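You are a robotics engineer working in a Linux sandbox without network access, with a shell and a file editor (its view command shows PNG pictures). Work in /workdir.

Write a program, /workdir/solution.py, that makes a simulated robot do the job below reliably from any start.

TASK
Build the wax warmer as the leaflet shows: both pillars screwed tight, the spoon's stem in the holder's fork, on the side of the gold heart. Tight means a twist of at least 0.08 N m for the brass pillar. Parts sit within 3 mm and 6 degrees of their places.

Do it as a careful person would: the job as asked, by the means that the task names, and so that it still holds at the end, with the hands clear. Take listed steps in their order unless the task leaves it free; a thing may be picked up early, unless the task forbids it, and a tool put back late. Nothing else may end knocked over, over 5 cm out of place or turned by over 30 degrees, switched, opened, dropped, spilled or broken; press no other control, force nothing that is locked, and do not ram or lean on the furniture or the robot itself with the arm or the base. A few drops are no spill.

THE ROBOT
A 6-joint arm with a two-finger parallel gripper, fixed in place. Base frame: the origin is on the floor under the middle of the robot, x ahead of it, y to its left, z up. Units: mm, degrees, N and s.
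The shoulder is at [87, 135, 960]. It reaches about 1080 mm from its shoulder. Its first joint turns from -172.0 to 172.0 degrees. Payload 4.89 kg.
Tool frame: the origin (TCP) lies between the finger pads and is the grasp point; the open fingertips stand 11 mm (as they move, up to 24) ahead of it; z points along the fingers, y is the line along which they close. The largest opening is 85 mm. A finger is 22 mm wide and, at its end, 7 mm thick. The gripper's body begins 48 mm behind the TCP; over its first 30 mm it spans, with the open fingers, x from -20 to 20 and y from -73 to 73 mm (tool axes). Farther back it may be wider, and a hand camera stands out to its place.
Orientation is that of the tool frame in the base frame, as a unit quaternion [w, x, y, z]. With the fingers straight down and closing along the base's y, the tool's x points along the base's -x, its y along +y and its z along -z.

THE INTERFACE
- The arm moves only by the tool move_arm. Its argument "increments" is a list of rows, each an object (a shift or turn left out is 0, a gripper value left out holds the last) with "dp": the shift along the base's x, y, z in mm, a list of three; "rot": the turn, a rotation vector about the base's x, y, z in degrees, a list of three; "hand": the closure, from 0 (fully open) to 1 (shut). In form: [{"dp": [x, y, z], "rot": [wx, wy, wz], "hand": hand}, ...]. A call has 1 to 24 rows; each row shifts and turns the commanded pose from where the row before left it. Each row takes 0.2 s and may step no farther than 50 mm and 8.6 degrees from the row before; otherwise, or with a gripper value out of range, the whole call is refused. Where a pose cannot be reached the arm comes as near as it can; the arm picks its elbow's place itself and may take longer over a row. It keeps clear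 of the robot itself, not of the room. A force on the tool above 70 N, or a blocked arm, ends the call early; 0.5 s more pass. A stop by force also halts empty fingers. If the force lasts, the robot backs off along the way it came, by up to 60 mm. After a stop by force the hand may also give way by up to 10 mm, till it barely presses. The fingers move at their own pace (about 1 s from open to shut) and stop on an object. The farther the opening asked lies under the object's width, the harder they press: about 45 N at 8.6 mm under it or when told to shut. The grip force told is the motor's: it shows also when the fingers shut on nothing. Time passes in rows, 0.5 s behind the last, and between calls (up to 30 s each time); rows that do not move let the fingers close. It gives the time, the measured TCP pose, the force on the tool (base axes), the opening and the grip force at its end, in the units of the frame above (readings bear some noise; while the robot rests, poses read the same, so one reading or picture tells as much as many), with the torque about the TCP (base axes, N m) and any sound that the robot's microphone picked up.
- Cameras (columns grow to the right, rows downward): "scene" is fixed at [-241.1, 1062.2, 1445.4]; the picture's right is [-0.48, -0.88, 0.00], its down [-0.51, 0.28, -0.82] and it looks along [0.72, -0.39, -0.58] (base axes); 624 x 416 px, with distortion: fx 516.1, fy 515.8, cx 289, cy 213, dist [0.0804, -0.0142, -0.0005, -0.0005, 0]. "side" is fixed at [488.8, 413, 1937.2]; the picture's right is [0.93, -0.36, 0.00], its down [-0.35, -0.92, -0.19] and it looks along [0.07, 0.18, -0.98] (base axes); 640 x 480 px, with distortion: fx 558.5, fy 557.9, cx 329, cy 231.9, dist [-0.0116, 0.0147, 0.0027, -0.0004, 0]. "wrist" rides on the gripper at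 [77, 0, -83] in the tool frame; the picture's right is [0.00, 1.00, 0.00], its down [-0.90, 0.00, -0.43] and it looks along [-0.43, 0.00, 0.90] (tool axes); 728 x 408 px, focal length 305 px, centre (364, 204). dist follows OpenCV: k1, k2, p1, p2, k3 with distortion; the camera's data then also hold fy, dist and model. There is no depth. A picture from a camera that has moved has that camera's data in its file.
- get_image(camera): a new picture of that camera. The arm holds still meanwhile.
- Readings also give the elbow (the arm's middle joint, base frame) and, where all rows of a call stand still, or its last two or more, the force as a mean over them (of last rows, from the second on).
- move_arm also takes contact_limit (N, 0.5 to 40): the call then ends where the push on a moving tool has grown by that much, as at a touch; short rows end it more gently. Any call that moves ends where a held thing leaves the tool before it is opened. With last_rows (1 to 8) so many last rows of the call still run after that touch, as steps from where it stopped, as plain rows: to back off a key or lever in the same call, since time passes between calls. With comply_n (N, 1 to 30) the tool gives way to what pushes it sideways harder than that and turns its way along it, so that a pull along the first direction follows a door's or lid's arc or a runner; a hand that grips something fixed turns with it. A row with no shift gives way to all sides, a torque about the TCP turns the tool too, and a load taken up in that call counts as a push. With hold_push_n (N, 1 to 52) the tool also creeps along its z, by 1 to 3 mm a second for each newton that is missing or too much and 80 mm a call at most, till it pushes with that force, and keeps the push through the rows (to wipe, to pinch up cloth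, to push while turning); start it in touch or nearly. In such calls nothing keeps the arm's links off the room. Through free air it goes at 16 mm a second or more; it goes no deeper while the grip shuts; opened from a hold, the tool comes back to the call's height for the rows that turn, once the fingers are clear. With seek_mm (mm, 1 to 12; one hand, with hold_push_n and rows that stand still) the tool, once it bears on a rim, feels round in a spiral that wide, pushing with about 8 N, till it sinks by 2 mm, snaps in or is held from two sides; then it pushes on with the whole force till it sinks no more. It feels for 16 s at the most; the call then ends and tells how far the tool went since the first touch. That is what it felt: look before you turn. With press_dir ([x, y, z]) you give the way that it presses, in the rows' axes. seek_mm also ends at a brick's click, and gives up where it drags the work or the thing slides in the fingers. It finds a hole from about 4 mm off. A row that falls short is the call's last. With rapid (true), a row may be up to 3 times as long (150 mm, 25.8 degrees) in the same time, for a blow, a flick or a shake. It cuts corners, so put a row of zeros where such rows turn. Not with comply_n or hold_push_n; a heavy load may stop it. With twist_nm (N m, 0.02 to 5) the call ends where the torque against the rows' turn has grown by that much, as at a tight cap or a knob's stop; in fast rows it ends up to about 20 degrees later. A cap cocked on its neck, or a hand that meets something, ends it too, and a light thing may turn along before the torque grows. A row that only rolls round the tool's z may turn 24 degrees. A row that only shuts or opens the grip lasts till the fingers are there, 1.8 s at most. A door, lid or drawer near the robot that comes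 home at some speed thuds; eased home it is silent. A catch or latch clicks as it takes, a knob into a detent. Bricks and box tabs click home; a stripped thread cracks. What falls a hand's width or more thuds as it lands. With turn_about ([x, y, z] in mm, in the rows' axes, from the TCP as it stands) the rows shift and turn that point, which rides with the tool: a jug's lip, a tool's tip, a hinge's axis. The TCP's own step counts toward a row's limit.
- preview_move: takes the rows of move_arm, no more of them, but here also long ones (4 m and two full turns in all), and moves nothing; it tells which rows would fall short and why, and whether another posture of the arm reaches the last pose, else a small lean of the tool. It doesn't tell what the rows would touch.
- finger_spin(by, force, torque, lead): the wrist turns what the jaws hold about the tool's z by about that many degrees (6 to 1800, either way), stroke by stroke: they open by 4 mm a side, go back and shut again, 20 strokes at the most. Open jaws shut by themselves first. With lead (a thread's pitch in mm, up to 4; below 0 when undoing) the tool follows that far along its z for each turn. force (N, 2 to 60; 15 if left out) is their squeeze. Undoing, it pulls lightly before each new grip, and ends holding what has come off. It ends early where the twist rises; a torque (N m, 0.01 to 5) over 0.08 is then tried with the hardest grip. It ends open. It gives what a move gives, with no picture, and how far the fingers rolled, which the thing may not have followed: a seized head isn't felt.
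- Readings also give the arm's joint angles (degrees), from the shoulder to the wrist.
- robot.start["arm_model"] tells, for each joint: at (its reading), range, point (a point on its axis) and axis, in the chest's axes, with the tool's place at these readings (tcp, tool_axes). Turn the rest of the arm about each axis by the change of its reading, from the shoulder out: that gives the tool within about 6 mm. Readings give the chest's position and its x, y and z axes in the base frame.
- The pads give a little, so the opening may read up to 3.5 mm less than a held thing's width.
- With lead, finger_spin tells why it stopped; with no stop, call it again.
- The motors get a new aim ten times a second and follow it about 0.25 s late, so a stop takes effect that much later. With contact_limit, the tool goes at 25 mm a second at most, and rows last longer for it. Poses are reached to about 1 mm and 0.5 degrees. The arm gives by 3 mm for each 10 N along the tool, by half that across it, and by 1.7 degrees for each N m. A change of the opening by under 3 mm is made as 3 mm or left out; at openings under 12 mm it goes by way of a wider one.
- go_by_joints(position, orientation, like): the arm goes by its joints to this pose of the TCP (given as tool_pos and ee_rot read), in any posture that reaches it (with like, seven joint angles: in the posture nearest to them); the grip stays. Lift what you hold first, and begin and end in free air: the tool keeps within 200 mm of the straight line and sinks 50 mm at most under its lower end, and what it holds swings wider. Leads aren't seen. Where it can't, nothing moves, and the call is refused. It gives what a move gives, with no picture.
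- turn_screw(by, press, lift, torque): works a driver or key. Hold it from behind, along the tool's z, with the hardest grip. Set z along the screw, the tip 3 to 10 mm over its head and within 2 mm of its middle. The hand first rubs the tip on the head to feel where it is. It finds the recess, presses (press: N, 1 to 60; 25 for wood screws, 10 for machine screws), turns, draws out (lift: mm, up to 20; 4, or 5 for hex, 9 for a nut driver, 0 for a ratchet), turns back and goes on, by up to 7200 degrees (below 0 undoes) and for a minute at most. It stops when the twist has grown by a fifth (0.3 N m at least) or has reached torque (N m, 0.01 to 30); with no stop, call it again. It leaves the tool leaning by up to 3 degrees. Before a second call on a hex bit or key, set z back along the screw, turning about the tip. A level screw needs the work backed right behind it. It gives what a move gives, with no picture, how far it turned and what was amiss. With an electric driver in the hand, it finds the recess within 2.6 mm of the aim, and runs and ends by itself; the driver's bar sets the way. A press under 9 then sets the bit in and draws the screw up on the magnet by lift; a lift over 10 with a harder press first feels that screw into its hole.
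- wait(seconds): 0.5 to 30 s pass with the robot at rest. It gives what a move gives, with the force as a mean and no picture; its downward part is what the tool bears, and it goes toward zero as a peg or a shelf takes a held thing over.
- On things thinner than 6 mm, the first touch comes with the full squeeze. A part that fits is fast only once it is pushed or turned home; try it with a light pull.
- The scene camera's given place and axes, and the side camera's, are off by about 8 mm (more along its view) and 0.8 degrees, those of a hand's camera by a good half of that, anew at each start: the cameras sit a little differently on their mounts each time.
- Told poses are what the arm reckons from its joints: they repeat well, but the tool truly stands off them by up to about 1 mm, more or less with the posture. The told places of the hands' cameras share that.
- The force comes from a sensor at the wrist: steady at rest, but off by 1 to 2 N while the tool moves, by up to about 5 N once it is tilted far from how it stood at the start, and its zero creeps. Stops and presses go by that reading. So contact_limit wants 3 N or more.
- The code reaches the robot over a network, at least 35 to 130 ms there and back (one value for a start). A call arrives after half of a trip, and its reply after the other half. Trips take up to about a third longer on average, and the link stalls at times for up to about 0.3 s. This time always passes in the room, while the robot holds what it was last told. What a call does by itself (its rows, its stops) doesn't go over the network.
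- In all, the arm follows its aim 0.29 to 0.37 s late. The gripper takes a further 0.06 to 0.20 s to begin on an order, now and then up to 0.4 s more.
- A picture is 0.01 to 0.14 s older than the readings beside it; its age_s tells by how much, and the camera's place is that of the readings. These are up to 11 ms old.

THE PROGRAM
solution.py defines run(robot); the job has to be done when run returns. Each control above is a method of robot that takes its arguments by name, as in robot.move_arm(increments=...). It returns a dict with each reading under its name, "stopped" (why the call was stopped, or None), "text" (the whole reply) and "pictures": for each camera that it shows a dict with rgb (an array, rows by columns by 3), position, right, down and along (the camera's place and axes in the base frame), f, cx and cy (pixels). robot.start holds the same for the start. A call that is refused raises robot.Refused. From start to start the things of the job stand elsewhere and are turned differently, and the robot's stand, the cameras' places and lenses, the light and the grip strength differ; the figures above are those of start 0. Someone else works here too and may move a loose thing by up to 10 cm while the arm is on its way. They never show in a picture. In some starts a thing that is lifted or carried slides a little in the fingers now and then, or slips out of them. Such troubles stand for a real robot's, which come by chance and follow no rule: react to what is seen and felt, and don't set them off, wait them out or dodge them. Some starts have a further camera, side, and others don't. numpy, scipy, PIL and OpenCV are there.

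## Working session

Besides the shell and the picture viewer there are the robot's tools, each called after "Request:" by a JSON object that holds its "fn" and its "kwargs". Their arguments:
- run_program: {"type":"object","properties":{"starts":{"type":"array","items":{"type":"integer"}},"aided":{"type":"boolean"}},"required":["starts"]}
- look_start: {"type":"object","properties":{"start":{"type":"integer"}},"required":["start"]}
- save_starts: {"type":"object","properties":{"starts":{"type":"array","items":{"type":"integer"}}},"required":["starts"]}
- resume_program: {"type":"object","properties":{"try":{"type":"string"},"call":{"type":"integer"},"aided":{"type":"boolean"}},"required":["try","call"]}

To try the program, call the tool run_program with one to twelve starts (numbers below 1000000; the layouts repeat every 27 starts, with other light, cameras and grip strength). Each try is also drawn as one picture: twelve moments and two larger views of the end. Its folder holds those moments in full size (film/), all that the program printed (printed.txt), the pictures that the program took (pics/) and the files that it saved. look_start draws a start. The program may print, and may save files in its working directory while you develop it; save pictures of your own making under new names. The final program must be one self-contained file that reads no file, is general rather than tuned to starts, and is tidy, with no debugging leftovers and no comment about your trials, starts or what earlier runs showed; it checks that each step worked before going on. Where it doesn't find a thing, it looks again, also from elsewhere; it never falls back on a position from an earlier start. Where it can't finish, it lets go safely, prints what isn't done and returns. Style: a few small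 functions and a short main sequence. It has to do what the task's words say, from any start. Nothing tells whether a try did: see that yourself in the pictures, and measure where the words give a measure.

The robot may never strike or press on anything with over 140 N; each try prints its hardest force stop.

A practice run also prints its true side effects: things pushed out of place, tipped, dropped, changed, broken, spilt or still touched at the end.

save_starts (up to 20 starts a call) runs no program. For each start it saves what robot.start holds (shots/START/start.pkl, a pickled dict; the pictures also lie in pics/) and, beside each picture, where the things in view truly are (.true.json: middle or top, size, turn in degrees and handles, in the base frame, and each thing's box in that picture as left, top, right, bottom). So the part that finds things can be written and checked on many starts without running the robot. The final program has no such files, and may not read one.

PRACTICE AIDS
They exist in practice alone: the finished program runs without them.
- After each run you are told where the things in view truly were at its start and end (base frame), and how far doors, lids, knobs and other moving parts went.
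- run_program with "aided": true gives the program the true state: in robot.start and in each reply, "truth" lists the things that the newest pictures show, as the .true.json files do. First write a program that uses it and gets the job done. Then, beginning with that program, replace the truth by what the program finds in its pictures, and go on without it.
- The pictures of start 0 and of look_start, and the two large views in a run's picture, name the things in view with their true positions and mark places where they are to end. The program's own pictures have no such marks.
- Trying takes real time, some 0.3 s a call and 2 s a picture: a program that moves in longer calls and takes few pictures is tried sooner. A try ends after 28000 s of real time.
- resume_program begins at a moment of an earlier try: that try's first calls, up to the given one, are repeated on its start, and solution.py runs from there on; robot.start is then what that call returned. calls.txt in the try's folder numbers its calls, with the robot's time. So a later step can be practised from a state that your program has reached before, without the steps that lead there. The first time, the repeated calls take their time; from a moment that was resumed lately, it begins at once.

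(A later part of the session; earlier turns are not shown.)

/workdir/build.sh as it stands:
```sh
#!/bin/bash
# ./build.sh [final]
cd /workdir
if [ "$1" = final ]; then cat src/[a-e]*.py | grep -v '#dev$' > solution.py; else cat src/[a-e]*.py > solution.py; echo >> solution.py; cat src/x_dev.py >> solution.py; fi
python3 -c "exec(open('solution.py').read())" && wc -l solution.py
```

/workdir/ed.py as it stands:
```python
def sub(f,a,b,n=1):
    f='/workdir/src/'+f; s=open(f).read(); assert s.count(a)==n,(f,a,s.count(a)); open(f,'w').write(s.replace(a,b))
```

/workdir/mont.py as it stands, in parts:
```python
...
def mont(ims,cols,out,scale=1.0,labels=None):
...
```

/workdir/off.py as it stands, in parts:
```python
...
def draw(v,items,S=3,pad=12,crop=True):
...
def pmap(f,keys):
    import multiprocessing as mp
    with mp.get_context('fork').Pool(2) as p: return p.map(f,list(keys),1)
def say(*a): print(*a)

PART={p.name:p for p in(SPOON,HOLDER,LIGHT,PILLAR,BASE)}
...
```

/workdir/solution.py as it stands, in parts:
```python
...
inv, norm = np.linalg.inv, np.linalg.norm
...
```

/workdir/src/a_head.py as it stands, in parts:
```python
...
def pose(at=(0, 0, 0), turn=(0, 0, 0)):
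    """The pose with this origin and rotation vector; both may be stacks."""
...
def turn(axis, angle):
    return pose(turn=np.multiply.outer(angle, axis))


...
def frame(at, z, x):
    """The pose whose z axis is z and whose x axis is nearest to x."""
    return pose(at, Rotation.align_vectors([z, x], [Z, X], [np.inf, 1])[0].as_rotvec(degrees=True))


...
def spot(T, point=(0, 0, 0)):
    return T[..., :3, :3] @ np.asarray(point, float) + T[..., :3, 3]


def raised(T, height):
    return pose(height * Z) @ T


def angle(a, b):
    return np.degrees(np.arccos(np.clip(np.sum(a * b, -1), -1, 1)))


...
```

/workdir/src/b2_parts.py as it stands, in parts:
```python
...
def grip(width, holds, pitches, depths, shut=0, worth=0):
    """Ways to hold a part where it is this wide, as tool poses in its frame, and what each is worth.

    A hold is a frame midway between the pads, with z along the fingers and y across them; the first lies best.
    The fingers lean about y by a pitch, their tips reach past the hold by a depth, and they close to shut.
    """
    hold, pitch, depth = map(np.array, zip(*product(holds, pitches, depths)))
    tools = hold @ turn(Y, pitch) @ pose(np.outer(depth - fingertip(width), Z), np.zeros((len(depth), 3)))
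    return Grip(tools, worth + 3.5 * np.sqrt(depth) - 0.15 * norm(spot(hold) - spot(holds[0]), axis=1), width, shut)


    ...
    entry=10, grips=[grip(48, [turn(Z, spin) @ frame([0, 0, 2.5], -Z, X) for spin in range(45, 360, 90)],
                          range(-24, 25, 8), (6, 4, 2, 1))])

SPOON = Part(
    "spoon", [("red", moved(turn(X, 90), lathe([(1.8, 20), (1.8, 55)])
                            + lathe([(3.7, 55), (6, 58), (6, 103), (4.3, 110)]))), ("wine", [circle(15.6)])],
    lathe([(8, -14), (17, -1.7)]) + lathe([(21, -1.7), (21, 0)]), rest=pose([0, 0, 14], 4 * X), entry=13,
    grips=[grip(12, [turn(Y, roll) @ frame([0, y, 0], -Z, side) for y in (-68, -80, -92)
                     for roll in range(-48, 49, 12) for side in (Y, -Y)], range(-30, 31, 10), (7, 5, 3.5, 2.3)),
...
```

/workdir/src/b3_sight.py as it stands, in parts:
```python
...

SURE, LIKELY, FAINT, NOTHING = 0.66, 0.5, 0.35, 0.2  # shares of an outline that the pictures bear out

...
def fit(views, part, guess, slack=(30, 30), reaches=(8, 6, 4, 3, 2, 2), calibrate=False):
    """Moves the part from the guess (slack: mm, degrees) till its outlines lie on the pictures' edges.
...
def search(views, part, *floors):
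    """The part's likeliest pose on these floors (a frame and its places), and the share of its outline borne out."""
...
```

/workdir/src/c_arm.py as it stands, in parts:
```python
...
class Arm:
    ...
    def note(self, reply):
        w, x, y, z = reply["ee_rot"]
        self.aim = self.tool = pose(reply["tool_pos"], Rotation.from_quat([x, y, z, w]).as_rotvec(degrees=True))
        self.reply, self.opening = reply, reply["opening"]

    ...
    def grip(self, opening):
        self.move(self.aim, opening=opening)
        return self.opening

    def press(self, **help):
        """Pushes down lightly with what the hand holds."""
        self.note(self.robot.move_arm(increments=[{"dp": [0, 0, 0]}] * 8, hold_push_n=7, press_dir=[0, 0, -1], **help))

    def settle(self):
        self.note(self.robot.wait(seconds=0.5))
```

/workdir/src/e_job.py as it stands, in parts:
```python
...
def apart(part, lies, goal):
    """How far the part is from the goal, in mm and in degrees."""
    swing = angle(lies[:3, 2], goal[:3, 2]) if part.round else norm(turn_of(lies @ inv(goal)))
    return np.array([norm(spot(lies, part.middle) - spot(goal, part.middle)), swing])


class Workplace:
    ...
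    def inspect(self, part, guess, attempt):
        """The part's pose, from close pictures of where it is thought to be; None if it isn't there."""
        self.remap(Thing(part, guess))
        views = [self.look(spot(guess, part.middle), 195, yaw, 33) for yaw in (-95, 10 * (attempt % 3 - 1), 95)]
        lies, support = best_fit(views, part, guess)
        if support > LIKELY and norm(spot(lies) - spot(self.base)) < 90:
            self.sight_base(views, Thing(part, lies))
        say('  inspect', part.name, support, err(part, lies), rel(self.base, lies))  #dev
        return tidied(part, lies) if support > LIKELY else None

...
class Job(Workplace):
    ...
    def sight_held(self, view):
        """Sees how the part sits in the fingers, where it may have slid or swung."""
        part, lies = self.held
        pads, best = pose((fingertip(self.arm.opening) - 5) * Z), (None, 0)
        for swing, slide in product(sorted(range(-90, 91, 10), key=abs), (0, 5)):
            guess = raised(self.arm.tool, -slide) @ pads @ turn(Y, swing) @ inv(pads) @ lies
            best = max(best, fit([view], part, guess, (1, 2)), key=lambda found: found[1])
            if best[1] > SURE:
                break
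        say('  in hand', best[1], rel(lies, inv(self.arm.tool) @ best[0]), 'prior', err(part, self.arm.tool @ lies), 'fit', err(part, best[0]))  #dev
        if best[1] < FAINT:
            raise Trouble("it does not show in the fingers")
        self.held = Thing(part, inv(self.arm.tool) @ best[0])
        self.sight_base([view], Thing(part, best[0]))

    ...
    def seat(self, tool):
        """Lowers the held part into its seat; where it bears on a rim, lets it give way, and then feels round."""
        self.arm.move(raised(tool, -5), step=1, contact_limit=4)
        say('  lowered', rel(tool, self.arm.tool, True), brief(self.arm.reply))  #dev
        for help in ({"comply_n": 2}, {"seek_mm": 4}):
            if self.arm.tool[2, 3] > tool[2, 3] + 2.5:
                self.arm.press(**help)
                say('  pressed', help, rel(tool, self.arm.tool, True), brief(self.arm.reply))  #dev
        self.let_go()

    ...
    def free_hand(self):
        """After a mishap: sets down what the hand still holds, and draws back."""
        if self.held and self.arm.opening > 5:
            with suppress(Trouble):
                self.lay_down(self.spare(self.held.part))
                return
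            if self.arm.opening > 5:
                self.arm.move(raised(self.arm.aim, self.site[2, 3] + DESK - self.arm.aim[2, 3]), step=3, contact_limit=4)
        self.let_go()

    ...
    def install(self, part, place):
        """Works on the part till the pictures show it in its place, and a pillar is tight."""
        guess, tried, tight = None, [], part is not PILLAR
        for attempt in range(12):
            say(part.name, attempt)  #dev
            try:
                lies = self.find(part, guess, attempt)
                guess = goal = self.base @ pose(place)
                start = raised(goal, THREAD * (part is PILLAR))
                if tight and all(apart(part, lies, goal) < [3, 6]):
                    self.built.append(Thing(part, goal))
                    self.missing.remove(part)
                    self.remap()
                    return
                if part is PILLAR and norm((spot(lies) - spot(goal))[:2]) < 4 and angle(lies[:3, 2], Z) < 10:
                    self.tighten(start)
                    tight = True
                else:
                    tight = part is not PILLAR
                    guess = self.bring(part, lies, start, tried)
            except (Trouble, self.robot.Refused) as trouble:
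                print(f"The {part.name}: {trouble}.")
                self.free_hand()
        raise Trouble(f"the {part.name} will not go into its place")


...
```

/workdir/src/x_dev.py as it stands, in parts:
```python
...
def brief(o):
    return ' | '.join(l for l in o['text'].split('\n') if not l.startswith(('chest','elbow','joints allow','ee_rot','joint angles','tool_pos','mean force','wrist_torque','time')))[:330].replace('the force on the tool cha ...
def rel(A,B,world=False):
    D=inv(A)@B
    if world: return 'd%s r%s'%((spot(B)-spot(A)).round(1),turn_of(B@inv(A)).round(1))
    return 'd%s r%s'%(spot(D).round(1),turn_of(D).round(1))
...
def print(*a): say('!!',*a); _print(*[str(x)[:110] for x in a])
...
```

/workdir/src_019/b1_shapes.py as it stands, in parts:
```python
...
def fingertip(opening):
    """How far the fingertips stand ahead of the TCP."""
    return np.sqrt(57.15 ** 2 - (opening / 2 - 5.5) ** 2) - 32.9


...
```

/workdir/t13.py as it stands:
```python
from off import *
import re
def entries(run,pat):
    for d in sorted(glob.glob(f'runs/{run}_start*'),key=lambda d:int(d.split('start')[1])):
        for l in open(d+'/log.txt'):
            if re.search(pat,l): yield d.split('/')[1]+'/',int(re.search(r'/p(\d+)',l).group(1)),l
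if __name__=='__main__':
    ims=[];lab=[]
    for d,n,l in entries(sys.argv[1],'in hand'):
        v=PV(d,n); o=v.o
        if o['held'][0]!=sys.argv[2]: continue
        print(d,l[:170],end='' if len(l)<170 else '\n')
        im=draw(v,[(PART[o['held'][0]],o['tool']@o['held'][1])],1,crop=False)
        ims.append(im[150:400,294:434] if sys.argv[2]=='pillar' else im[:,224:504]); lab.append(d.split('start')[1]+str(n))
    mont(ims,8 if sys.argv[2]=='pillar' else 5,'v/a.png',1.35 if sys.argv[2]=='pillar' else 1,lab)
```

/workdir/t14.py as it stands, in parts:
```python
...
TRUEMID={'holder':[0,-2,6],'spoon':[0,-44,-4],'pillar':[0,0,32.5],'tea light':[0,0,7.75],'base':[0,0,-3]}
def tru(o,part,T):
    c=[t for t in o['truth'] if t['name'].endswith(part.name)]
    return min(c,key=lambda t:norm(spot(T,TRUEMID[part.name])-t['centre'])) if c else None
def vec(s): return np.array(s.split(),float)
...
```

View /workdir/v/a.png

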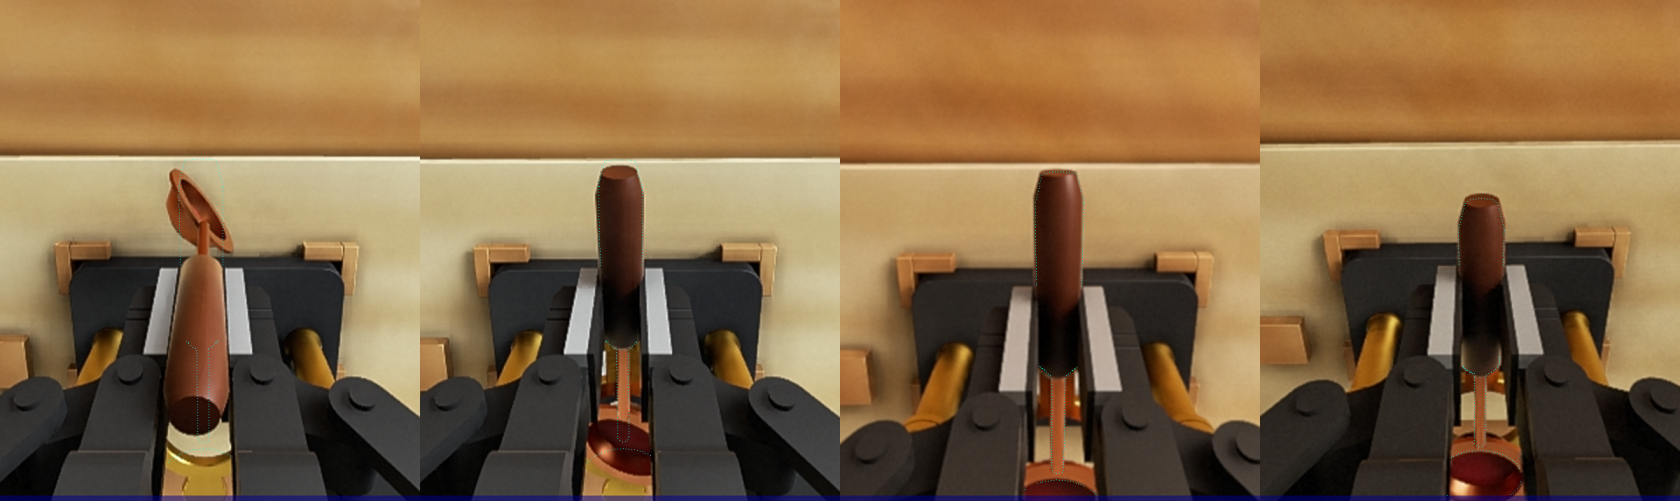

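```bash
cd /workdir && cat > t18.py <<'EOF'
from t14 import *
def one(k):
    d,n=k; v=PV(d,n); o=v.o; lies=o['held'][1]; pads=pose((fingertip(o['opening'])-5)*Z); R=[]; t0=time.time()
    for swing,roll in product(range(-100,101,10),(0,-30,30,-60,60)):
        g=o['tool']@pads@turn(Y,swing)@inv(pads)@lies@turn(Y,roll)
        T,q=fit([v],SPOON,g,SL); R.append((q,swing,roll,T))
    R.sort(key=lambda r:-r[0]); t=tru(o,SPOON,R[0][3])
    print(d,n,'%.0fs'%(time.time()-t0),'true',t['tilt'],[(round(float(q),2),s,r,round(float(angle(T[:3,2],Z))),(spot(T,TRUEMID['spoon'])-t['centre']).round(0).tolist()) for q,s,r,T in R[:4]])
    return draw(v,[(SPOON,R[0][3])],2,crop=False)[100:816,428:1028]
for SL in ((1,2),(2,6)):
    ims=pmap(one,(('019_start8',62),('019_start8',77),('019_start0',56),('019_start4',68)))
mont(ims,4,'v/a.png',0.7)
EOF
python3 t18.py
```

```text
019_start8 77 2s true 22 [(0.6, 10, 0, 11, [1.0, 0.0, 0.0]), (0.59, 10, 30, 32, [0.0, 2.0, 1.0]), (0.58, 20, 30, 33, [-1.0, 1.0, -3.0]), (0.58, 20, 0, 17, [-0.0, -1.0, -4.0])]
019_start0 56 2s true 2 [(0.65, 0, 0, 2, [1.0, 1.0, 1.0]), (0.61, 10, 0, 5, [-0.0, 0.0, -2.0]), (0.6, -20, 30, 35, [-1.0, 2.0, 11.0]), (0.6, -20, -60, 61, [3.0, -3.0, 12.0])]
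019_start8 77 2s true 22 [(0.7, 10, 30, 21, [0.0, 1.0, 1.0]), (0.62, 20, 30, 30, [-0.0, 1.0, -4.0]), (0.6, 0, 0, 1, [4.0, 2.0, 3.0]), (0.6, 10, 0, 11, [2.0, 0.0, -0.0])]
019_start4 68 2s true 2 [(0.66, 0, 0, 2, [1.0, 2.0, 0.0]), (0.61, -10, -30, 34, [3.0, 1.0, 6.0]), (0.61, -10, 0, 10, [2.0, 2.0, 5.0]), (0.61, -10, 30, 32, [0.0, 3.0, 6.0])]
019_start8 62 2s true 88 [(0.59, 100, 30, 95, [-3.0, 5.0, -9.0]), (0.57, 100, 60, 95, [-3.0, 6.0, -10.0]), (0.47, 90, 60, 95, [-2.0, 7.0, -11.0]), (0.4, 90, 30, 91, [2.0, 8.0, -9.0])]
019_start0 56 2s true 2 [(0.65, 0, 0, 4, [1.0, 1.0, -0.0]), (0.6, 10, 0, 3, [1.0, 1.0, -4.0]), (0.59, 10, 60, 61, [-1.0, 4.0, -0.0]), (0.59, -30, -60, 62, [2.0, -4.0, 16.0])]
```

View /workdir/v/a.png

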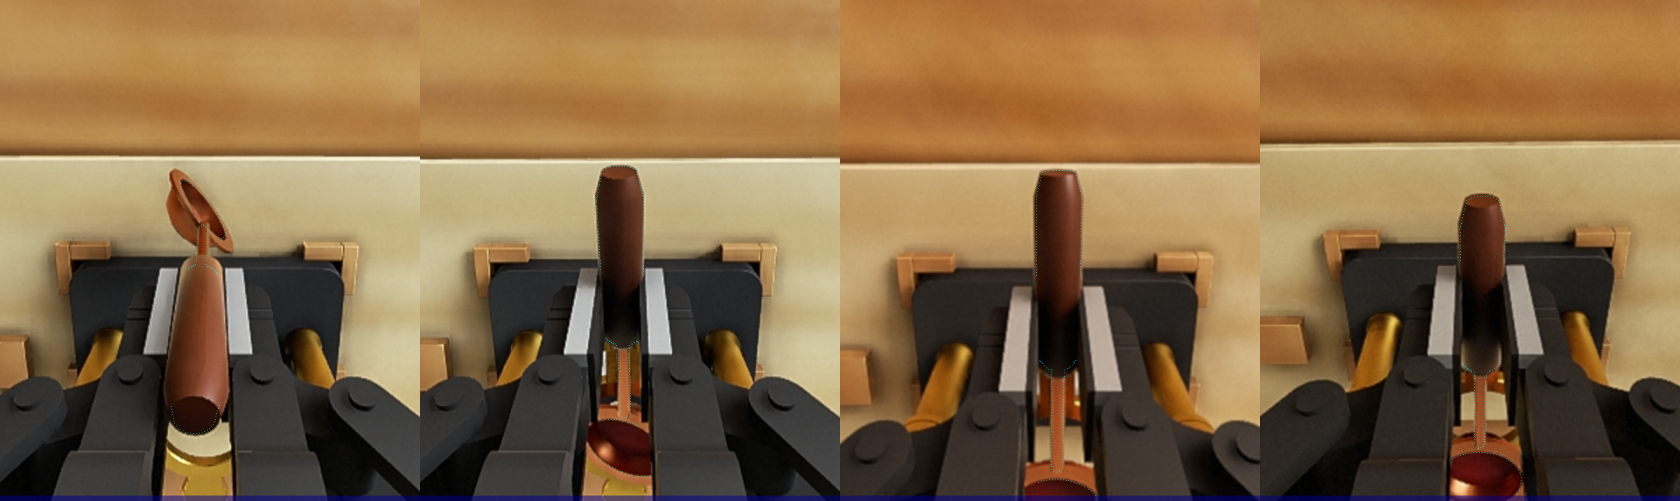

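```bash
cd /workdir && python3 - <<'EOF'
from ed import sub
sub('e_job.py','''        pads, best = pose((fingertip(self.arm.opening) - 5) * Z), (None, 0)
        for swing, slide in product(sorted(range(-90, 91, 10), key=abs), (0, 5)):
            guess = raised(self.arm.tool, -slide) @ pads @ turn(Y, swing) @ inv(pads) @ lies
            best = max(best, fit([view], part, guess, (1, 2)), key=lambda found: found[1])
            if best[1] > SURE:
                break
''','''        best = fit([view], part, self.arm.tool @ lies, (1, 2))
        if best[1] < SURE:
            pads = pose((fingertip(self.arm.opening) - 5) * Z)
            slid = max((fit([view], part, self.arm.tool @ pads @ turn(Y, swing) @ turn(X, roll) @ inv(pads) @ lies, (2, 6))
                        for swing in range(-100, 101, 10) for roll in range(-60, 61, 30)), key=lambda found: found[1])
            best = slid if slid[1] > best[1] + 0.08 else best
''')
EOF
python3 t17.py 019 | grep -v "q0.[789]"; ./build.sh
```

```text
holder start1/ 47 q0.69 prior[ 1.2 -0.2 0.7] e[ 0.8 -0.3 -0.1] tilt 2/1 0s
holder start12/ 47 q0.67 prior[1. 0.5 2. ] e[0.1 0.4 0.7] tilt 1/1 0s
holder start4/ 59 q0.62 prior[1.9 0.5 3.5] e[ 0.5 0.7 -0. ] tilt 2/1 3s
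holder start9/ 47 q0.55 prior[0.8 0.6 3.4] e[0.1 0.2 1.8] tilt 2/1 3s
spoon 019_start8/ 62 q0.28 FAIL
spoon start0/ 56 q0.65 prior[-1.2 -0.1 1.7] e[-1.1 0. 1. ] tilt 2/2 2s
spoon start1/ 68 q0.64 prior[1.5 0.2 0.1] e[-0.2 0.5 0.7] tilt 1/0 2s
spoon start4/ 68 q0.66 prior[-2.1 -0.3 0.5] e[-2.1 -0.4 0.4] tilt 2/2 2s
spoon start7/ 62 q0.66 prior[1.1 0.7 1.3] e[1.4 0.6 0.8] tilt 1/2 2s
spoon start8/ 77 q0.67 prior[-2.1 1.5 5.3] e[-1. 0.3 0.4] tilt 22/22 2s
926 solution.py
```

Request:
{"fn": "run_program", "kwargs": {"starts": [6,13], "aided": true}}

```text
start 6: the program ran to its end; ended at 738 s after 404 calls; force stops 0; side effects: none; picture: runs/020_start6/film.png
truly, at the start (base frame, mm): tea light middle [679.0, 470.0, 767.0], turned 84.0 degrees; brass spoon holder middle [762.0, 515.0, 773.0], turned -45.0 degrees; copper melting spoon middle [855.0, 418.0, 762.0], turned 117.0 degrees; brass pillar middle [517.0, 755.0, 769.0], turned 29.0 degrees; brass pillar middle [550.0, 600.0, 769.0], turned 36.0 degrees
truly, at the end (base frame, mm): tea light middle [632.0, 619.0, 778.0], turned -8.0 degrees; brass spoon holder middle [631.0, 617.0, 836.0], turned -45.0 degrees; copper melting spoon middle [602.0, 587.0, 833.0], turned -45.0 degrees; brass pillar middle [597.0, 654.0, 808.0], turned -153.0 degrees; brass pillar middle [668.0, 583.0, 808.0], turned 111.0 degrees; iron warmer base middle [633.0, 619.0, 772.0], turned -45.0 degrees; wax warmer board middle [633.0, 619.0, 762.0], turned -45.0 degrees; glitter jar middle [899.0, 624.0, 806.0], turned -45.0 degrees; ink dauber middle [876.0, 709.0, 809.0], turned -45.0 degrees; memo block middle [805.0, 835.0, 780.0], turned -45.0 degrees; memo block middle [751.0, 890.0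, 785.0], turned -45.0 degrees; note tray middle [777.0, 863.0, 777.0], turned -45.0 degrees; paint bottle middle [939.0, 771.0, 828.0], turned -45.0 degrees; paint bottle middle [984.0, 601.0, 828.0], turned -45.0 degrees; tool carousel turntable middle [961.0, 686.0, 800.0], turned to -0.0 degrees (shut 0.0, open 360.0)
truly, parts that move: tool carousel turntable turns from 0 (shut) to 360 (open) degrees: -0 at the start, -0 to -0 on the way, -0 at the end
The wax warmer is built.
calls 404 pics 74

start 13: the program ran to its end; ended at 994 s after 635 calls; force stops 0; side effects: none; picture: runs/020_start13/film.png
truly, at the start (base frame, mm): tea light middle [559.0, 569.0, 767.0], turned -129.0 degrees; brass spoon holder middle [710.0, 521.0, 773.0], turned -91.0 degrees; copper melting spoon middle [853.0, 448.0, 760.0], turned 176.0 degrees; brass pillar middle [423.0, 859.0, 769.0], turned 130.0 degrees; brass pillar middle [476.0, 584.0, 760.0], turned 67.0 degrees
truly, at the end (base frame, mm): tea light middle [600.0, 652.0, 778.0], turned 145.0 degrees; brass spoon holder middle [598.0, 650.0, 836.0], turned -44.0 degrees; copper melting spoon middle [568.0, 621.0, 833.0], turned -45.0 degrees; brass pillar middle [564.0, 687.0, 808.0], turned -159.0 degrees; brass pillar middle [635.0, 617.0, 808.0], turned 93.0 degrees; iron warmer base middle [599.0, 652.0, 772.0], turned -45.0 degrees; wax warmer board middle [599.0, 652.0, 762.0], turned -45.0 degrees; glitter jar middle [864.0, 659.0, 806.0], turned -45.0 degrees; ink dauber middle [841.0, 744.0, 809.0], turned -45.0 degrees; memo block middle [770.0, 870.0, 780.0], turned -45.0 degrees; memo block middle [716.0, 925.0, 785.0], turned -45.0 degrees; note tray middle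 [742.0, 898.0, 777.0], turned -45.0 degrees; paint bottle middle [949.0, 636.0, 828.0], turned -45.0 degrees; paint bottle middle [904.0, 806.0, 828.0], turned -45.0 degrees; tool carousel turntable middle [926.0, 721.0, 800.0], turned to -0.0 degrees (shut 0.0, open 360.0)
truly, parts that move: tool carousel turntable turns from 0 (shut) to 360 (open) degrees: -0 at the start, -0 to -0 on the way, -0 at the end; desk middle drawer slides from 0 (shut) to 330 (open) mm: 0 at the start, 0 to 0 on the way, 0 at the end; desk top right drawer slides from 0 (shut) to 330 (open) mm: 0 at the start, 0 to 0 on the way, 0 at the end
The pillar: stopped in row 8: the held thing left the tool; the commanded pose is now the measured one.
The holder: stopped in row 11: the held thing left the tool; the commanded pose is now the measured one.
The holder: it has slid too far in the fingers.
The holder: stopped in row 4: the held thing left the tool; the commanded pose is now the measured one.
The spoon: stopped in row 15: the held thing left the tool; the commanded pose is now the measured one.
The wax warmer is built.
calls 635 pics 121
```

```bash
cd /workdir; grep -v "survey\|base now\|last look\|gripped\|spun" runs/020_start13/log.txt | sed 's/force: [^|]*|//; s/finger_force: [^|]*|//; s/; the commanded pose.*//; s/tool x.*//' | cut -c1-190
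```

```text
[4/p1] base first 0.90 [605.75 651.96 766.48] [ -0.37  -0.22 -44.71]
[36/p9] base 0.82 [596.63 653.89 775.8 ] [ -0.47   0.11 -44.92] mount [  5.05  -1.59 -10.55] [-0.36  0.3   0.39] e[-1.4 -0.1  0.8] tilt 0/0
[36/p9] tea light 0
[60/p15]   inspect tea light 0.95 e[-0.9 -0.2  1.7] tilt 1/0 d[ 32.7 -87.3 -15.1] r[  -1.1    1.6 -167.5]
[60/p15]   plan [29.42  -inf] tilt 1.34 0.00 open 49 grasp [ 0.    0.   29.63] 
[73/p17]   in hand 0.95 d[ 0.1 -1.1 -0.5] r[-0.6  2.  -0.2] prior e[-0.9  0.7  1.9] tilt 0/2 fit e[-1.3 -0.3  1.4] tilt 2/2
[77/p17]   lowered d[-0.6 -0.2  0.4] r[-0.  0.  0.]  opening: 37.6 |  stopped in row 17: CONTACT
[80/p17] tea light 1
[92/p20]   inspect tea light 1.00 e[-0.7 -0.2  0.9] tilt 0/0 d[-0.1 -0.3 -4.8] r[0.4 0.2 1.3]
[92/p20] pillar 0
[116/p26]   inspect pillar 0.79 e[-0.6 -0.9  1.4] tilt 88/87 d[  -5.3 -124.8  -15.3] r[-99.4 -58.8 117. ]
[116/p26]   plan [22.38  -inf] tilt 28.36 60.00 open 26 grasp [-16.95  -2.08  36.86] 
[127/p27]    halt  opening: 0.0 |  stopped in row 8: the held thing left the tool
[127/p27] !! The pillar: stopped in row 8: the held thing left the tool
[130/p27] pillar 1
[142/p30]   inspect pillar 0.15 e[123.8  29.9  45.7] tilt 5/100 d[45.9  3.9  2.7] r[  -4.8   -6.1 -171.3]
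[166/p36]   inspect pillar 0.87 e[-0.9 -0.6  1.9] tilt 101/100 d[ -1.9 -76.2  -3.1] r[104.5  -3.  -45.2]
[166/p36]   plan [18.66  -inf] tilt 31.26 70.00 open 26 grasp [-19.94   0.    34.26] 
[179/p38]   in hand 0.84 d[2.  0.4 0.7] r[ 0.4 -0.6  0. ] prior e[ 1.1 -1.3  0.1] tilt 0/0 fit e[-0.3 -0.2  0.8] tilt 0/0
[183/p38]   lowered d[ 0.1  0.1 -0.1] r[-0.1  0.4  0.2]  opening: 15.6 |  stopped in row 15: CONTACT
[186/p38] pillar 2
[198/p41]   inspect pillar 0.79 e[-0.7 -0.4 -0.4] tilt 1/0 d[49.6  0.3  4.6] r[  -1.2    0.6 -173.7]
[207/p41] pillar 3
[219/p44]   inspect pillar 0.72 e[-0.8 -0.3 -0.3] tilt 1/0 d[49.7  0.2 -0.6] r[0.2 0.5 0.1]
[219/p44] pillar 0
[243/p50]   inspect pillar 0.96 e[-1.3 -0.6  1. ] tilt 86/86 d[-301.2   21.7   -7.9] r[32.9 80.6 24.7]
[243/p50]   plan [22.57  -inf] tilt 26.20 60.00 open 26 grasp [-16.57   4.13  36.86] 
[256/p52]   in hand 0.79 d[-0.1 -1.7  0.3] r[-0.9  0.5  0. ] prior e[-2.4 -0.4 -0.1] tilt 0/0 fit e[-2.  -1.5  0.2] tilt 1/0
[260/p52]   lowered d[-0.  -0.2  3.9] r[ 0.   0.2 -0.2]  opening: 15.6 |  stopped in row 13: CONTACT
[261/p52]   pressed {'comply_n': 2} d[ 0.3 -0.1 -0.1] r[-0.3  0.2 -0.3]  opening: 15.6 | finger_force: 33.0
[264/p52] pillar 1
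[278/p55]   inspect pillar 0.67 e[-1.1 -0.   0.1] tilt 1/0 d[-51.3   0.2   4.8] r[  0.1   1.4 -12.6]
[287/p55] pillar 2
[299/p58]   inspect pillar 0.67 e[-0.7 -0.5 -0.1] tilt 0/0 d[-49.6  -0.2  -0.4] r[-0.2 -0.3  7.4]
[299/p58] holder 0
[323/p64]   inspect holder 0.77 e[ 2.5 -0.5  0.8] tilt 1/0 d[175.8 -13.3  -8. ] r[ -0.3   0.9 -46.6]
[323/p64]   plan [29.57  -inf] tilt 0.91 0.00 open 59 grasp [-0.    0.   17.67] 
[334/p65]    halt  opening: 21.9 |  stopped in row 11: the held thing left the tool
[334/p65] !! The holder: stopped in row 11: the held thing left the tool
[338/p65]   laid down 0 -12 d[-0.4  0.4 -2.5] r[ 0.1 -0.1  0.1]  opening: 0.0 |  stopped in row 22: CONTACT
[341/p65] holder 1
[355/p68]   inspect holder 0.25 e[-39.5  41.5  47.4] tilt 10/12 d[ 0.5  0.4 49.6] r[  0.8 -16.3 179. ]
[379/p74]   inspect holder 0.64 e[ 1.3  1.3 -0.6] tilt 14/12 d[56.4 -0.2  1.9] r[-3.2 13.8 -9.1]
[379/p74]   plan [18.3 -inf] tilt 7.91 8.00 open 59 grasp [-1.99 -1.99 22.48] 
[392/p76]   in hand 0.42 d[ 5.3  3.2 -1.5] r[ 26.9 -29.2  -0.8] prior e[0.3 1.9 4.2] tilt 1/37 fit e[2.6 0.6 1.2] tilt 41/37
[392/p76] !! The holder: it has slid too far in the fingers.
[394/p76]    halt  opening: 10.4 |  stopped in row 11: the held thing left the tool
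[399/p76] holder 2
[413/p79]   inspect holder 0.27 e[ -0.5  -1.9 -29.4] tilt 7/37 d[ 3.5 -0.  49. ] r[7.  0.9 0.4]
[437/p85]   inspect holder 0.71 e[2.1 1.8 0.4] tilt 16/17 d[  9.7 -78.3 -11.9] r[15.8 -0.2  0.7]
[437/p85]   plan [18.19  -inf] tilt 11.45 8.00 open 59 grasp [ 1.99  1.99 22.48] 
[446/p86]    halt  opening: 32.0 |  stopped in row 4: the held thing left the tool
[446/p86] !! The holder: stopped in row 4: the held thing left the tool
[450/p86]   laid down 0 6 d[-0.2  0.2 -4. ] r[-0.1  0.1 -0.2]  opening: 0.0 |  stopped in row 22: CONTACT
[453/p86] holder 3
[467/p89]   inspect holder 0.26 e[ -0.7  -2.  -28. ] tilt 9/37 d[ 1.1  0.4 50.5] r[  1.5 -13.5 179.4]
[491/p95]   inspect holder 0.73 e[2.2 1.5 0.4] tilt 16/17 d[  9.2 -78.3 -11.9] r[16.  -0.6  2.1]
[491/p95]   plan [18.19  -inf] tilt 11.34 8.00 open 59 grasp [ 1.99  1.99 22.48] 
[504/p97]   in hand 0.67 d[ 0.5 -0.6 -0.5] r[ 0.5 -1.6 -0.7] prior e[1.4 2.1 0. ] tilt 0/1 fit e[ 1.1  1.4 -0.4] tilt 1/1
[508/p97]   lowered d[ 0.1  0.1 -0.5] r[-0.4 -0.3 -0.1]  opening: 47.3 |  stopped in row 23: CONTACT
[511/p97] holder 4
[523/p100]   inspect holder 0.69 e[0.6 1.3 0.3] tilt 0/0 d[ 0.4 -0.  54.9] r[-0.1  0.3  0.5]
[523/p100] spoon 0
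[547/p106]   inspect spoon 0.77 e[-1.2 -0.2  1.2] tilt 1/1 d[353.3   0.2 -10.9] r[  -1.3    0.6 -140.3]
[547/p106]   plan [ -inf 25.55] tilt 1.12 4.00 open 53 grasp [-0.   -0.   15.31] 
[558/p107]    halt  opening: 6.5 |  stopped in row 15: the held thing left the tool
[558/p107] !! The spoon: stopped in row 15: the held thing left the tool
[562/p107]   laid down 0 0 d[-0.5  0.5 -5.4] r[-0.1 -0.1 -0.2]  opening: 0.0 | finger_force: 26.3
[565/p107] spoon 1
[577/p110]   inspect spoon 0.22 e[-173.1  117.7   64.8] tilt 26/4 d[-3.7 -0.7 61.3] r[  1.5 -26.2  -6.9]
[601/p116]   inspect spoon 0.91 e[-0.5 -0.4  1. ] tilt 4/4 d[242.5 -13.   -1.3] r[  2.7  -3.9 -98.1]
[601/p116]   plan [24.8 -inf] tilt 13.12 12.00 open 23 grasp [ -4.56 -68.    21.47] 
[614/p118]   in hand 0.79 d[ 0.4 -0.7 -1.4] r[-0.8  1.9  0.1] prior e[-0.6  0.6  1.5] tilt 0/6 fit e[-0.9 -0.2  0.8] tilt 2/6
[618/p118]   lowered d[-0.  -0.   0.2] r[ 0.1 -0.3  0.1]  opening: 11.6 |  stopped in row 24: CONTACT
[621/p118] spoon 2
[633/p121]   inspect spoon 0.90 e[-0.7 -0.5  1.3] tilt 1/0 d[ 0.2  0.6 62. ] r[-0.9 -0.2 -0.3]
[633/p121] !! The wax warmer is built.
```

```bash
cd /workdir && grep -h "base in survey" runs/020*/log.txt | awk '{printf "%s ",$NF}'; echo; grep "inspect\|in hand\|lowered\|pressed\|plan" runs/020_start6/log.txt | sed 's/force: .*//; s/tool x.*//' | cut -c1-170
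```

```text
0.90 0.90 0.91 0.89 0.85 0.77 0.57 0.79 0.82 0.84 0.87 0.89 0.89 0.88 0.84 
[60/p15]   inspect tea light 0.88 e[-0.3 -2.5  0.7] tilt 4/0 d[139.1 -74.6 -16.5] r[   3.5   -3.7 -161. ]
[60/p15]   plan [29.4 -inf] tilt 3.55 0.00 open 49 grasp [ 0.    0.   29.63] 
[77/p17]   in hand 0.97 d[ 1.6  0.8 -0.5] r[ 1.1 -0.3 -0.1] prior e[-2.1 -0.2  1.2] tilt 0/3 fit e[-0.5 -0.8  0.6] tilt 1/3
[81/p17]   lowered d[-0.5  0.4  1. ] r[0.2 0.  0. ] 
[98/p20]   inspect tea light 1.00 e[ 0.4 -0.8  1.7] tilt 5/6 d[ 0.6  0.6 -2.8] r[ 2.9 -4.5  1.3]
[122/p26]   inspect pillar 0.88 e[ 0.8 -0.9  2. ] tilt 87/87 d[-75.3 -60.9  -7.3] r[80.7 46.4 63.9]
[122/p26]   plan [18.88  -inf] tilt 36.96 50.00 open 26 grasp [-16.13   1.98  40.64] 
[135/p28]   in hand 0.91 d[ 1.3 -0.3  0.6] r[-0.2  0.4 -0.1] prior e[-0.2  1.2  0.4] tilt 0/0 fit e[ 0.8 -0.   1. ] tilt 0/0
[139/p28]   lowered d[-0.2 -0.1 -1.2] r[-0.1 -0.   0. ] 
[156/p31]   inspect pillar 0.76 e[ 0.7 -0.8  0.5] tilt 0/0 d[50.1  0.1  4.6] r[  0.1   0.3 -10.8]
[177/p34]   inspect pillar 0.65 e[ 0.6 -0.2  0.1] tilt 1/0 d[49.4  1.3 -0.7] r[1.4 0.4 4.8]
[201/p40]   inspect pillar 0.86 e[ 0.3 -0.7  1.7] tilt 87/87 d[-146.4   11.2   -7.1] r[-119.6    1.1  125. ]
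[201/p40]   plan [21.07  -inf] tilt 27.73 60.00 open 26 grasp [-18.24  -2.24  37.61] 
[218/p42]   in hand 0.84 d[1.  0.8 0.9] r[ 1.1  0.3 -0.1] prior e[-1.  -0.5 -0.5] tilt 0/0 fit e[ 0.2 -0.3  0.4] tilt 2/0
[222/p42]   lowered d[-0.1  0.5 -1. ] r[ 0.3 -0.1  0.1] 
[239/p45]   inspect pillar 0.65 e[0.5 0.4 0.7] tilt 4/0 d[-53.1   1.7   5.1] r[1.9 3.5 1.7]
[260/p48]   inspect pillar 0.60 e[ 0.8 -0.5  0.3] tilt 1/0 d[-50.7   0.3  -0.4] r[  -1.1    0.5 -176. ]
[284/p54]   inspect holder 0.68 e[2.  0.  0.1] tilt 1/0 d[165.   20.4  -9.1] r[-0.6  0.6  0.3]
[284/p54]   plan [25.5 -inf] tilt 0.82 0.00 open 59 grasp [-0.    0.   22.67] 
[297/p56]   in hand 0.69 d[0.8 0.2 0.7] r[-0.2 -0.2 -0.2] prior e[ 1.7  1.4 -0.7] tilt 0/1 fit e[2.4 1.  0.1] tilt 0/1
[301/p56]   lowered d[ 0.4  0.3 -0.4] r[0.  0.2 0.1] 
[318/p59]   inspect holder 0.67 e[2.3 1.  0.8] tilt 0/0 d[-0.1  0.3 54.6] r[-0.1  0.1  0.2]
[342/p65]   inspect spoon 0.86 e[-0.3 -0.7  1.9] tilt 9/9 d[285.  -25.4  -1.4] r[  1.5  12.8 161.7]
[342/p65]   plan [ 9.6 25.5] tilt 2.29 6.22 open 53 grasp [-0.72  2.7  15.06] 
[370/p69]   inspect spoon 0.83 e[ 0.1 -0.6  1.3] tilt 4/4 d[   1.9 -132.9  -10.7] r[ 4.1 -0.8  0.3]
[370/p69]   plan [30.23  -inf] tilt 4.21 0.00 open 23 grasp [ -0.   -68.    17.25] 
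[383/p71]   in hand 0.76 d[1.  0.6 0.1] r[-0.   0.7 -0.3] prior e[-0.6 -0.8  0.8] tilt 0/1 fit e[ 0.3 -0.8  0.9] tilt 1/1
[387/p71]   lowered d[ 0.4 -0.   0.2] r[ 0.2 -0.4  0.1] 
[402/p74]   inspect spoon 0.87 e[ 0.3 -0.8  1.8] tilt 1/0 d[ 0.3  0.6 61.9] r[-1.  -0.7  0.2]
```

```bash
cd /workdir && cat > t19.py <<'EOF'
from t14 import *
def insp(d,n,name,guess=None):
    l=[l for dd,k,l in entries(d[:3],'inspect '+name) if dd==d+'/' and k==n][0]
    m=re.search(name+r' ([\d.]+) .* d\[(.*?)\] r\[(.*?)\]',l)
    vs=[PV(d,n-k) for k in (2,1,0)]; B=vs[2].o['base']; T=B@pose(vec(m.group(2)),vec(m.group(3)))
    return vs,T
if __name__=='__main__':
    ims=[]
    for a in sys.argv[1:]:
        d,n,name=a.split(':'); vs,T=insp(d,int(n),name); ims+=[draw(v,[(PART[name],T)],3,22) for v in vs]
    mont(ims,6 if len(ims)>3 else 3,'v/a.png')
EOF
python3 t19.py 020_start6:48:pillar 020_start6:45:pillar "020_start6:20:tea light" "020_start6:15:tea light"
```

```text
(no output)
```

View /workdir/v/a.png

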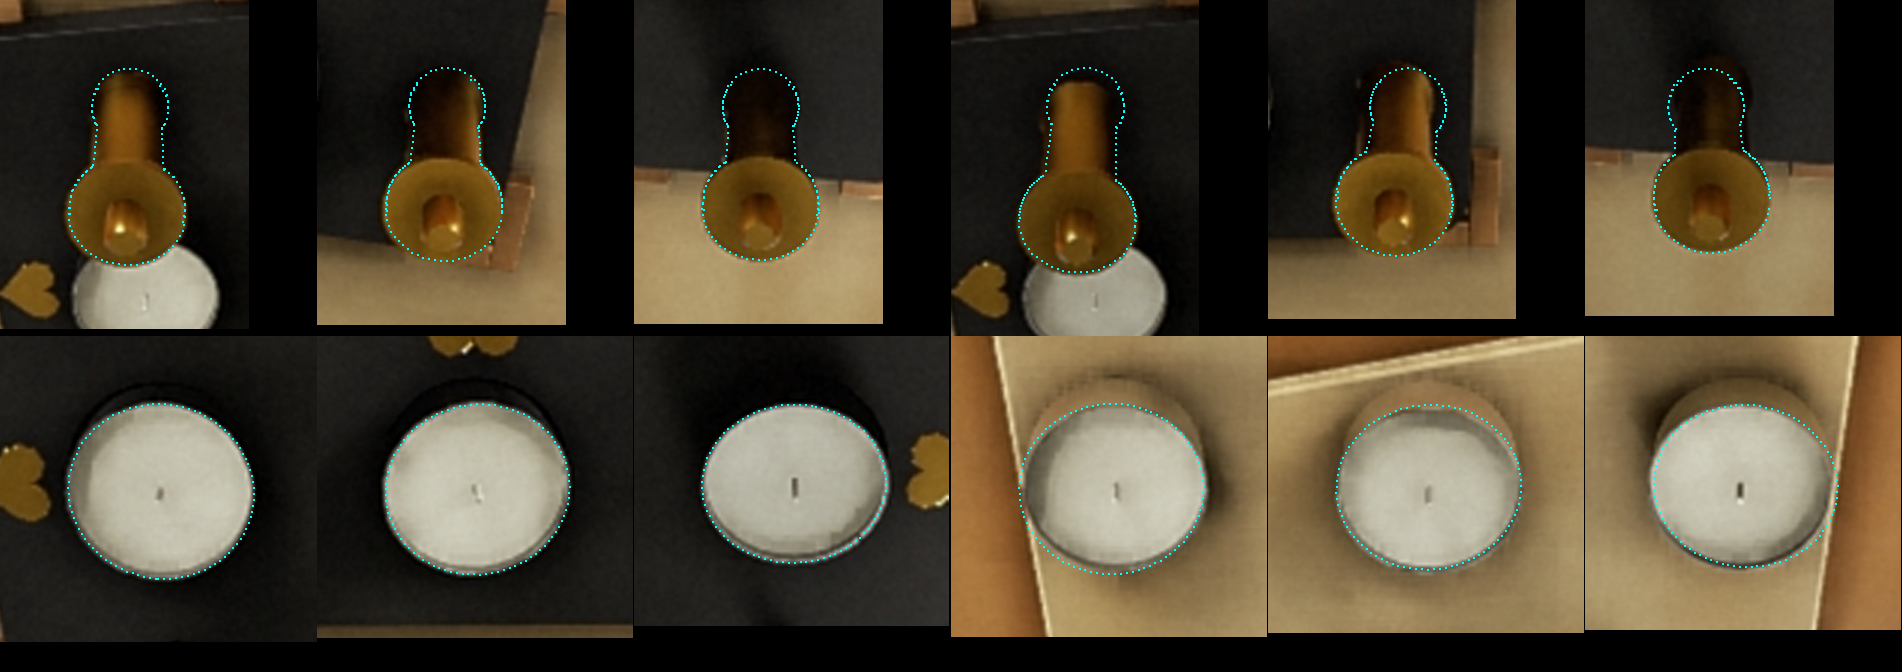

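```bash
cd /workdir && python3 - <<'EOF'
from ed import sub
sub('b3_sight.py','0.66, 0.5, 0.35, 0.2','0.66, 0.45, 0.35, 0.2')
sub('e_job.py','for yaw in (-95, 10 * (attempt % 3 - 1), 95)]','for yaw in (-70, 15 * (attempt % 3 - 1), 70)]')
sub('e_job.py','''        for help in ({"comply_n": 2}, {"seek_mm": 4}):
            if self.arm.tool[2, 3] > tool[2, 3] + 2.5:
                self.arm.press(**help)
                say('  pressed', help, rel(tool, self.arm.tool, True), brief(self.arm.reply))  #dev
''','''        self.arm.press(comply_n=2)
        say('  pressed', rel(tool, self.arm.tool, True), brief(self.arm.reply))  #dev
        if self.arm.tool[2, 3] > tool[2, 3] + 2:
            self.arm.press(seek_mm=4)
            say('  sought', rel(tool, self.arm.tool, True), brief(self.arm.reply))  #dev
''')
sub('e_job.py','''        if self.held and self.arm.opening > 5:
            with''','''        self.arm.settle(1.5)
        if self.held and self.arm.opening > 2:
            with''')
sub('e_job.py','''            if self.arm.opening > 5:
''','''            self.arm.settle(1.5)
            if self.arm.opening > 2:
''')
sub('c_arm.py','''    def settle(self):
        self.note(self.robot.wait(seconds=0.5))''','''    def settle(self, seconds=0.5):
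        self.note(self.robot.wait(seconds=seconds))''')
sub('e_job.py','all(apart(part, lies, goal) < [3, 6])','all(apart(part, lies, goal) < [2.5, 4.5])')
sub('e_job.py','norm((spot(lies) - spot(goal))[:2]) < 4 and angle(lies[:3, 2], Z) < 10','all(apart(part, lies, start) < [9, 12])')
sub('b2_parts.py','''                          range(-24, 25, 8), (6, 4, 2, 1))])''','''                          range(-24, 25, 8), (6, 4, 2, 1)),
                     grip(23, [turn(Z, half) @ pose(50 * X, spin * Z) @ frame([0, 0, 2.5], -Z, side) for half in (0, 180)
                               for spin in (0, -20, 20) for side in (X, -X)], range(-32, 33, 8), (6, 4, 2), worth=-6)])''')
sub('b2_parts.py','''worth + 3.5 * np.sqrt(depth) - 0.15 * norm(spot(hold) - spot(holds[0]), axis=1), width, shut)''','''worth + 3.5 * np.sqrt(depth) - 0.15 * norm(spot(hold), axis=1) * 0 - 0.15 * abs(norm(spot(hold), axis=1) - norm(spot(holds[0]))), width, shut)''')
sub('b2_parts.py',''' - 0.15 * norm(spot(hold), axis=1) * 0''','')
EOF
python3 -c "
from off import *
for p in PART.values(): print(p.name,[len(g.tools) for g in p.grips])"; ./build.sh
cat > sm.py <<'EOF'
"""summary of a run's logs"""
import sys,glob,re,numpy as np
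def short(l): return re.sub(r'force: [^|]*\||finger_force: [^|]*\|?|; the commanded pose.*|tool x.*|stopped in row \d+: ','',l.rstrip())[:175]
for d in sorted(glob.glob(f'/workdir/runs/{sys.argv[1]}_start*'),key=lambda d:int(d.split('start')[1])):
    L=open(d+'/log.txt').readlines(); s=d.split('start')[1]
    if len(sys.argv)>2:
        if s in sys.argv[2].split(','):
            for l in L:
                if re.search(sys.argv[3] if len(sys.argv)>3 else 'inspect|plan|in hand|lowered|pressed|sought|laid|!!|halt|SOUND',l): print(short(l))
        continue
    att=[l.split('] ')[1].strip() for l in L if re.search(r'\] (tea light|pillar|holder|spoon) \d+$',l)]
    n=[a for a,b in zip(att,att[1:]+[' 0']) if b.endswith(' 0')]
    f=lambda pat:[float(m.group(1)) for l in L if (m:=re.search(pat,l))]
    ins=[q for q in f(r'inspect \D+ ([\d.]+) ')]
    print(s,'rounds',''.join(a.split()[-1] for a in n),'| min insp %.2f'%min([q for q in ins if q>.45]+[1]),'rej',[q for q in ins if q<=.45],'| last look %.2f'%min(f(r'last look ([\d.]+)')+[1]),'| hand %.2f'%min(f(r'in hand ([\d.]+)')+[1]),'| survey %.2f'%min(f(r'survey \D+ ([\d.]+) ')+[1]),'| base %.2f'%min(f(r'base in survey ([\d.]+)')+[1]),'| seeks',sum('sought' in l for l in L),'staged',sum('laid' in l for l in L),'minplan %.0f'%min([max(map(float,m.group(1).split())) for l in L if (m:=re.search(r'plan \[(.*?)\]',l))]+[99]))
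EOF
python3 sm.py 020
```

```text
spoon [1512, 378]
holder [112, 324]
tea light [336]
pillar [2518, 936]
base []
931 solution.py
6 rounds 12212 | min insp 0.60 rej [] | last look 0.55 | hand 0.69 | survey 0.70 | base 0.84 | seeks 0 staged 1 minplan 19
13 rounds 13242 | min insp 0.64 rej [0.15, 0.25, 0.27, 0.26, 0.22] | last look 0.56 | hand 0.42 | survey 0.67 | base 0.57 | seeks 0 staged 3 minplan 18
```

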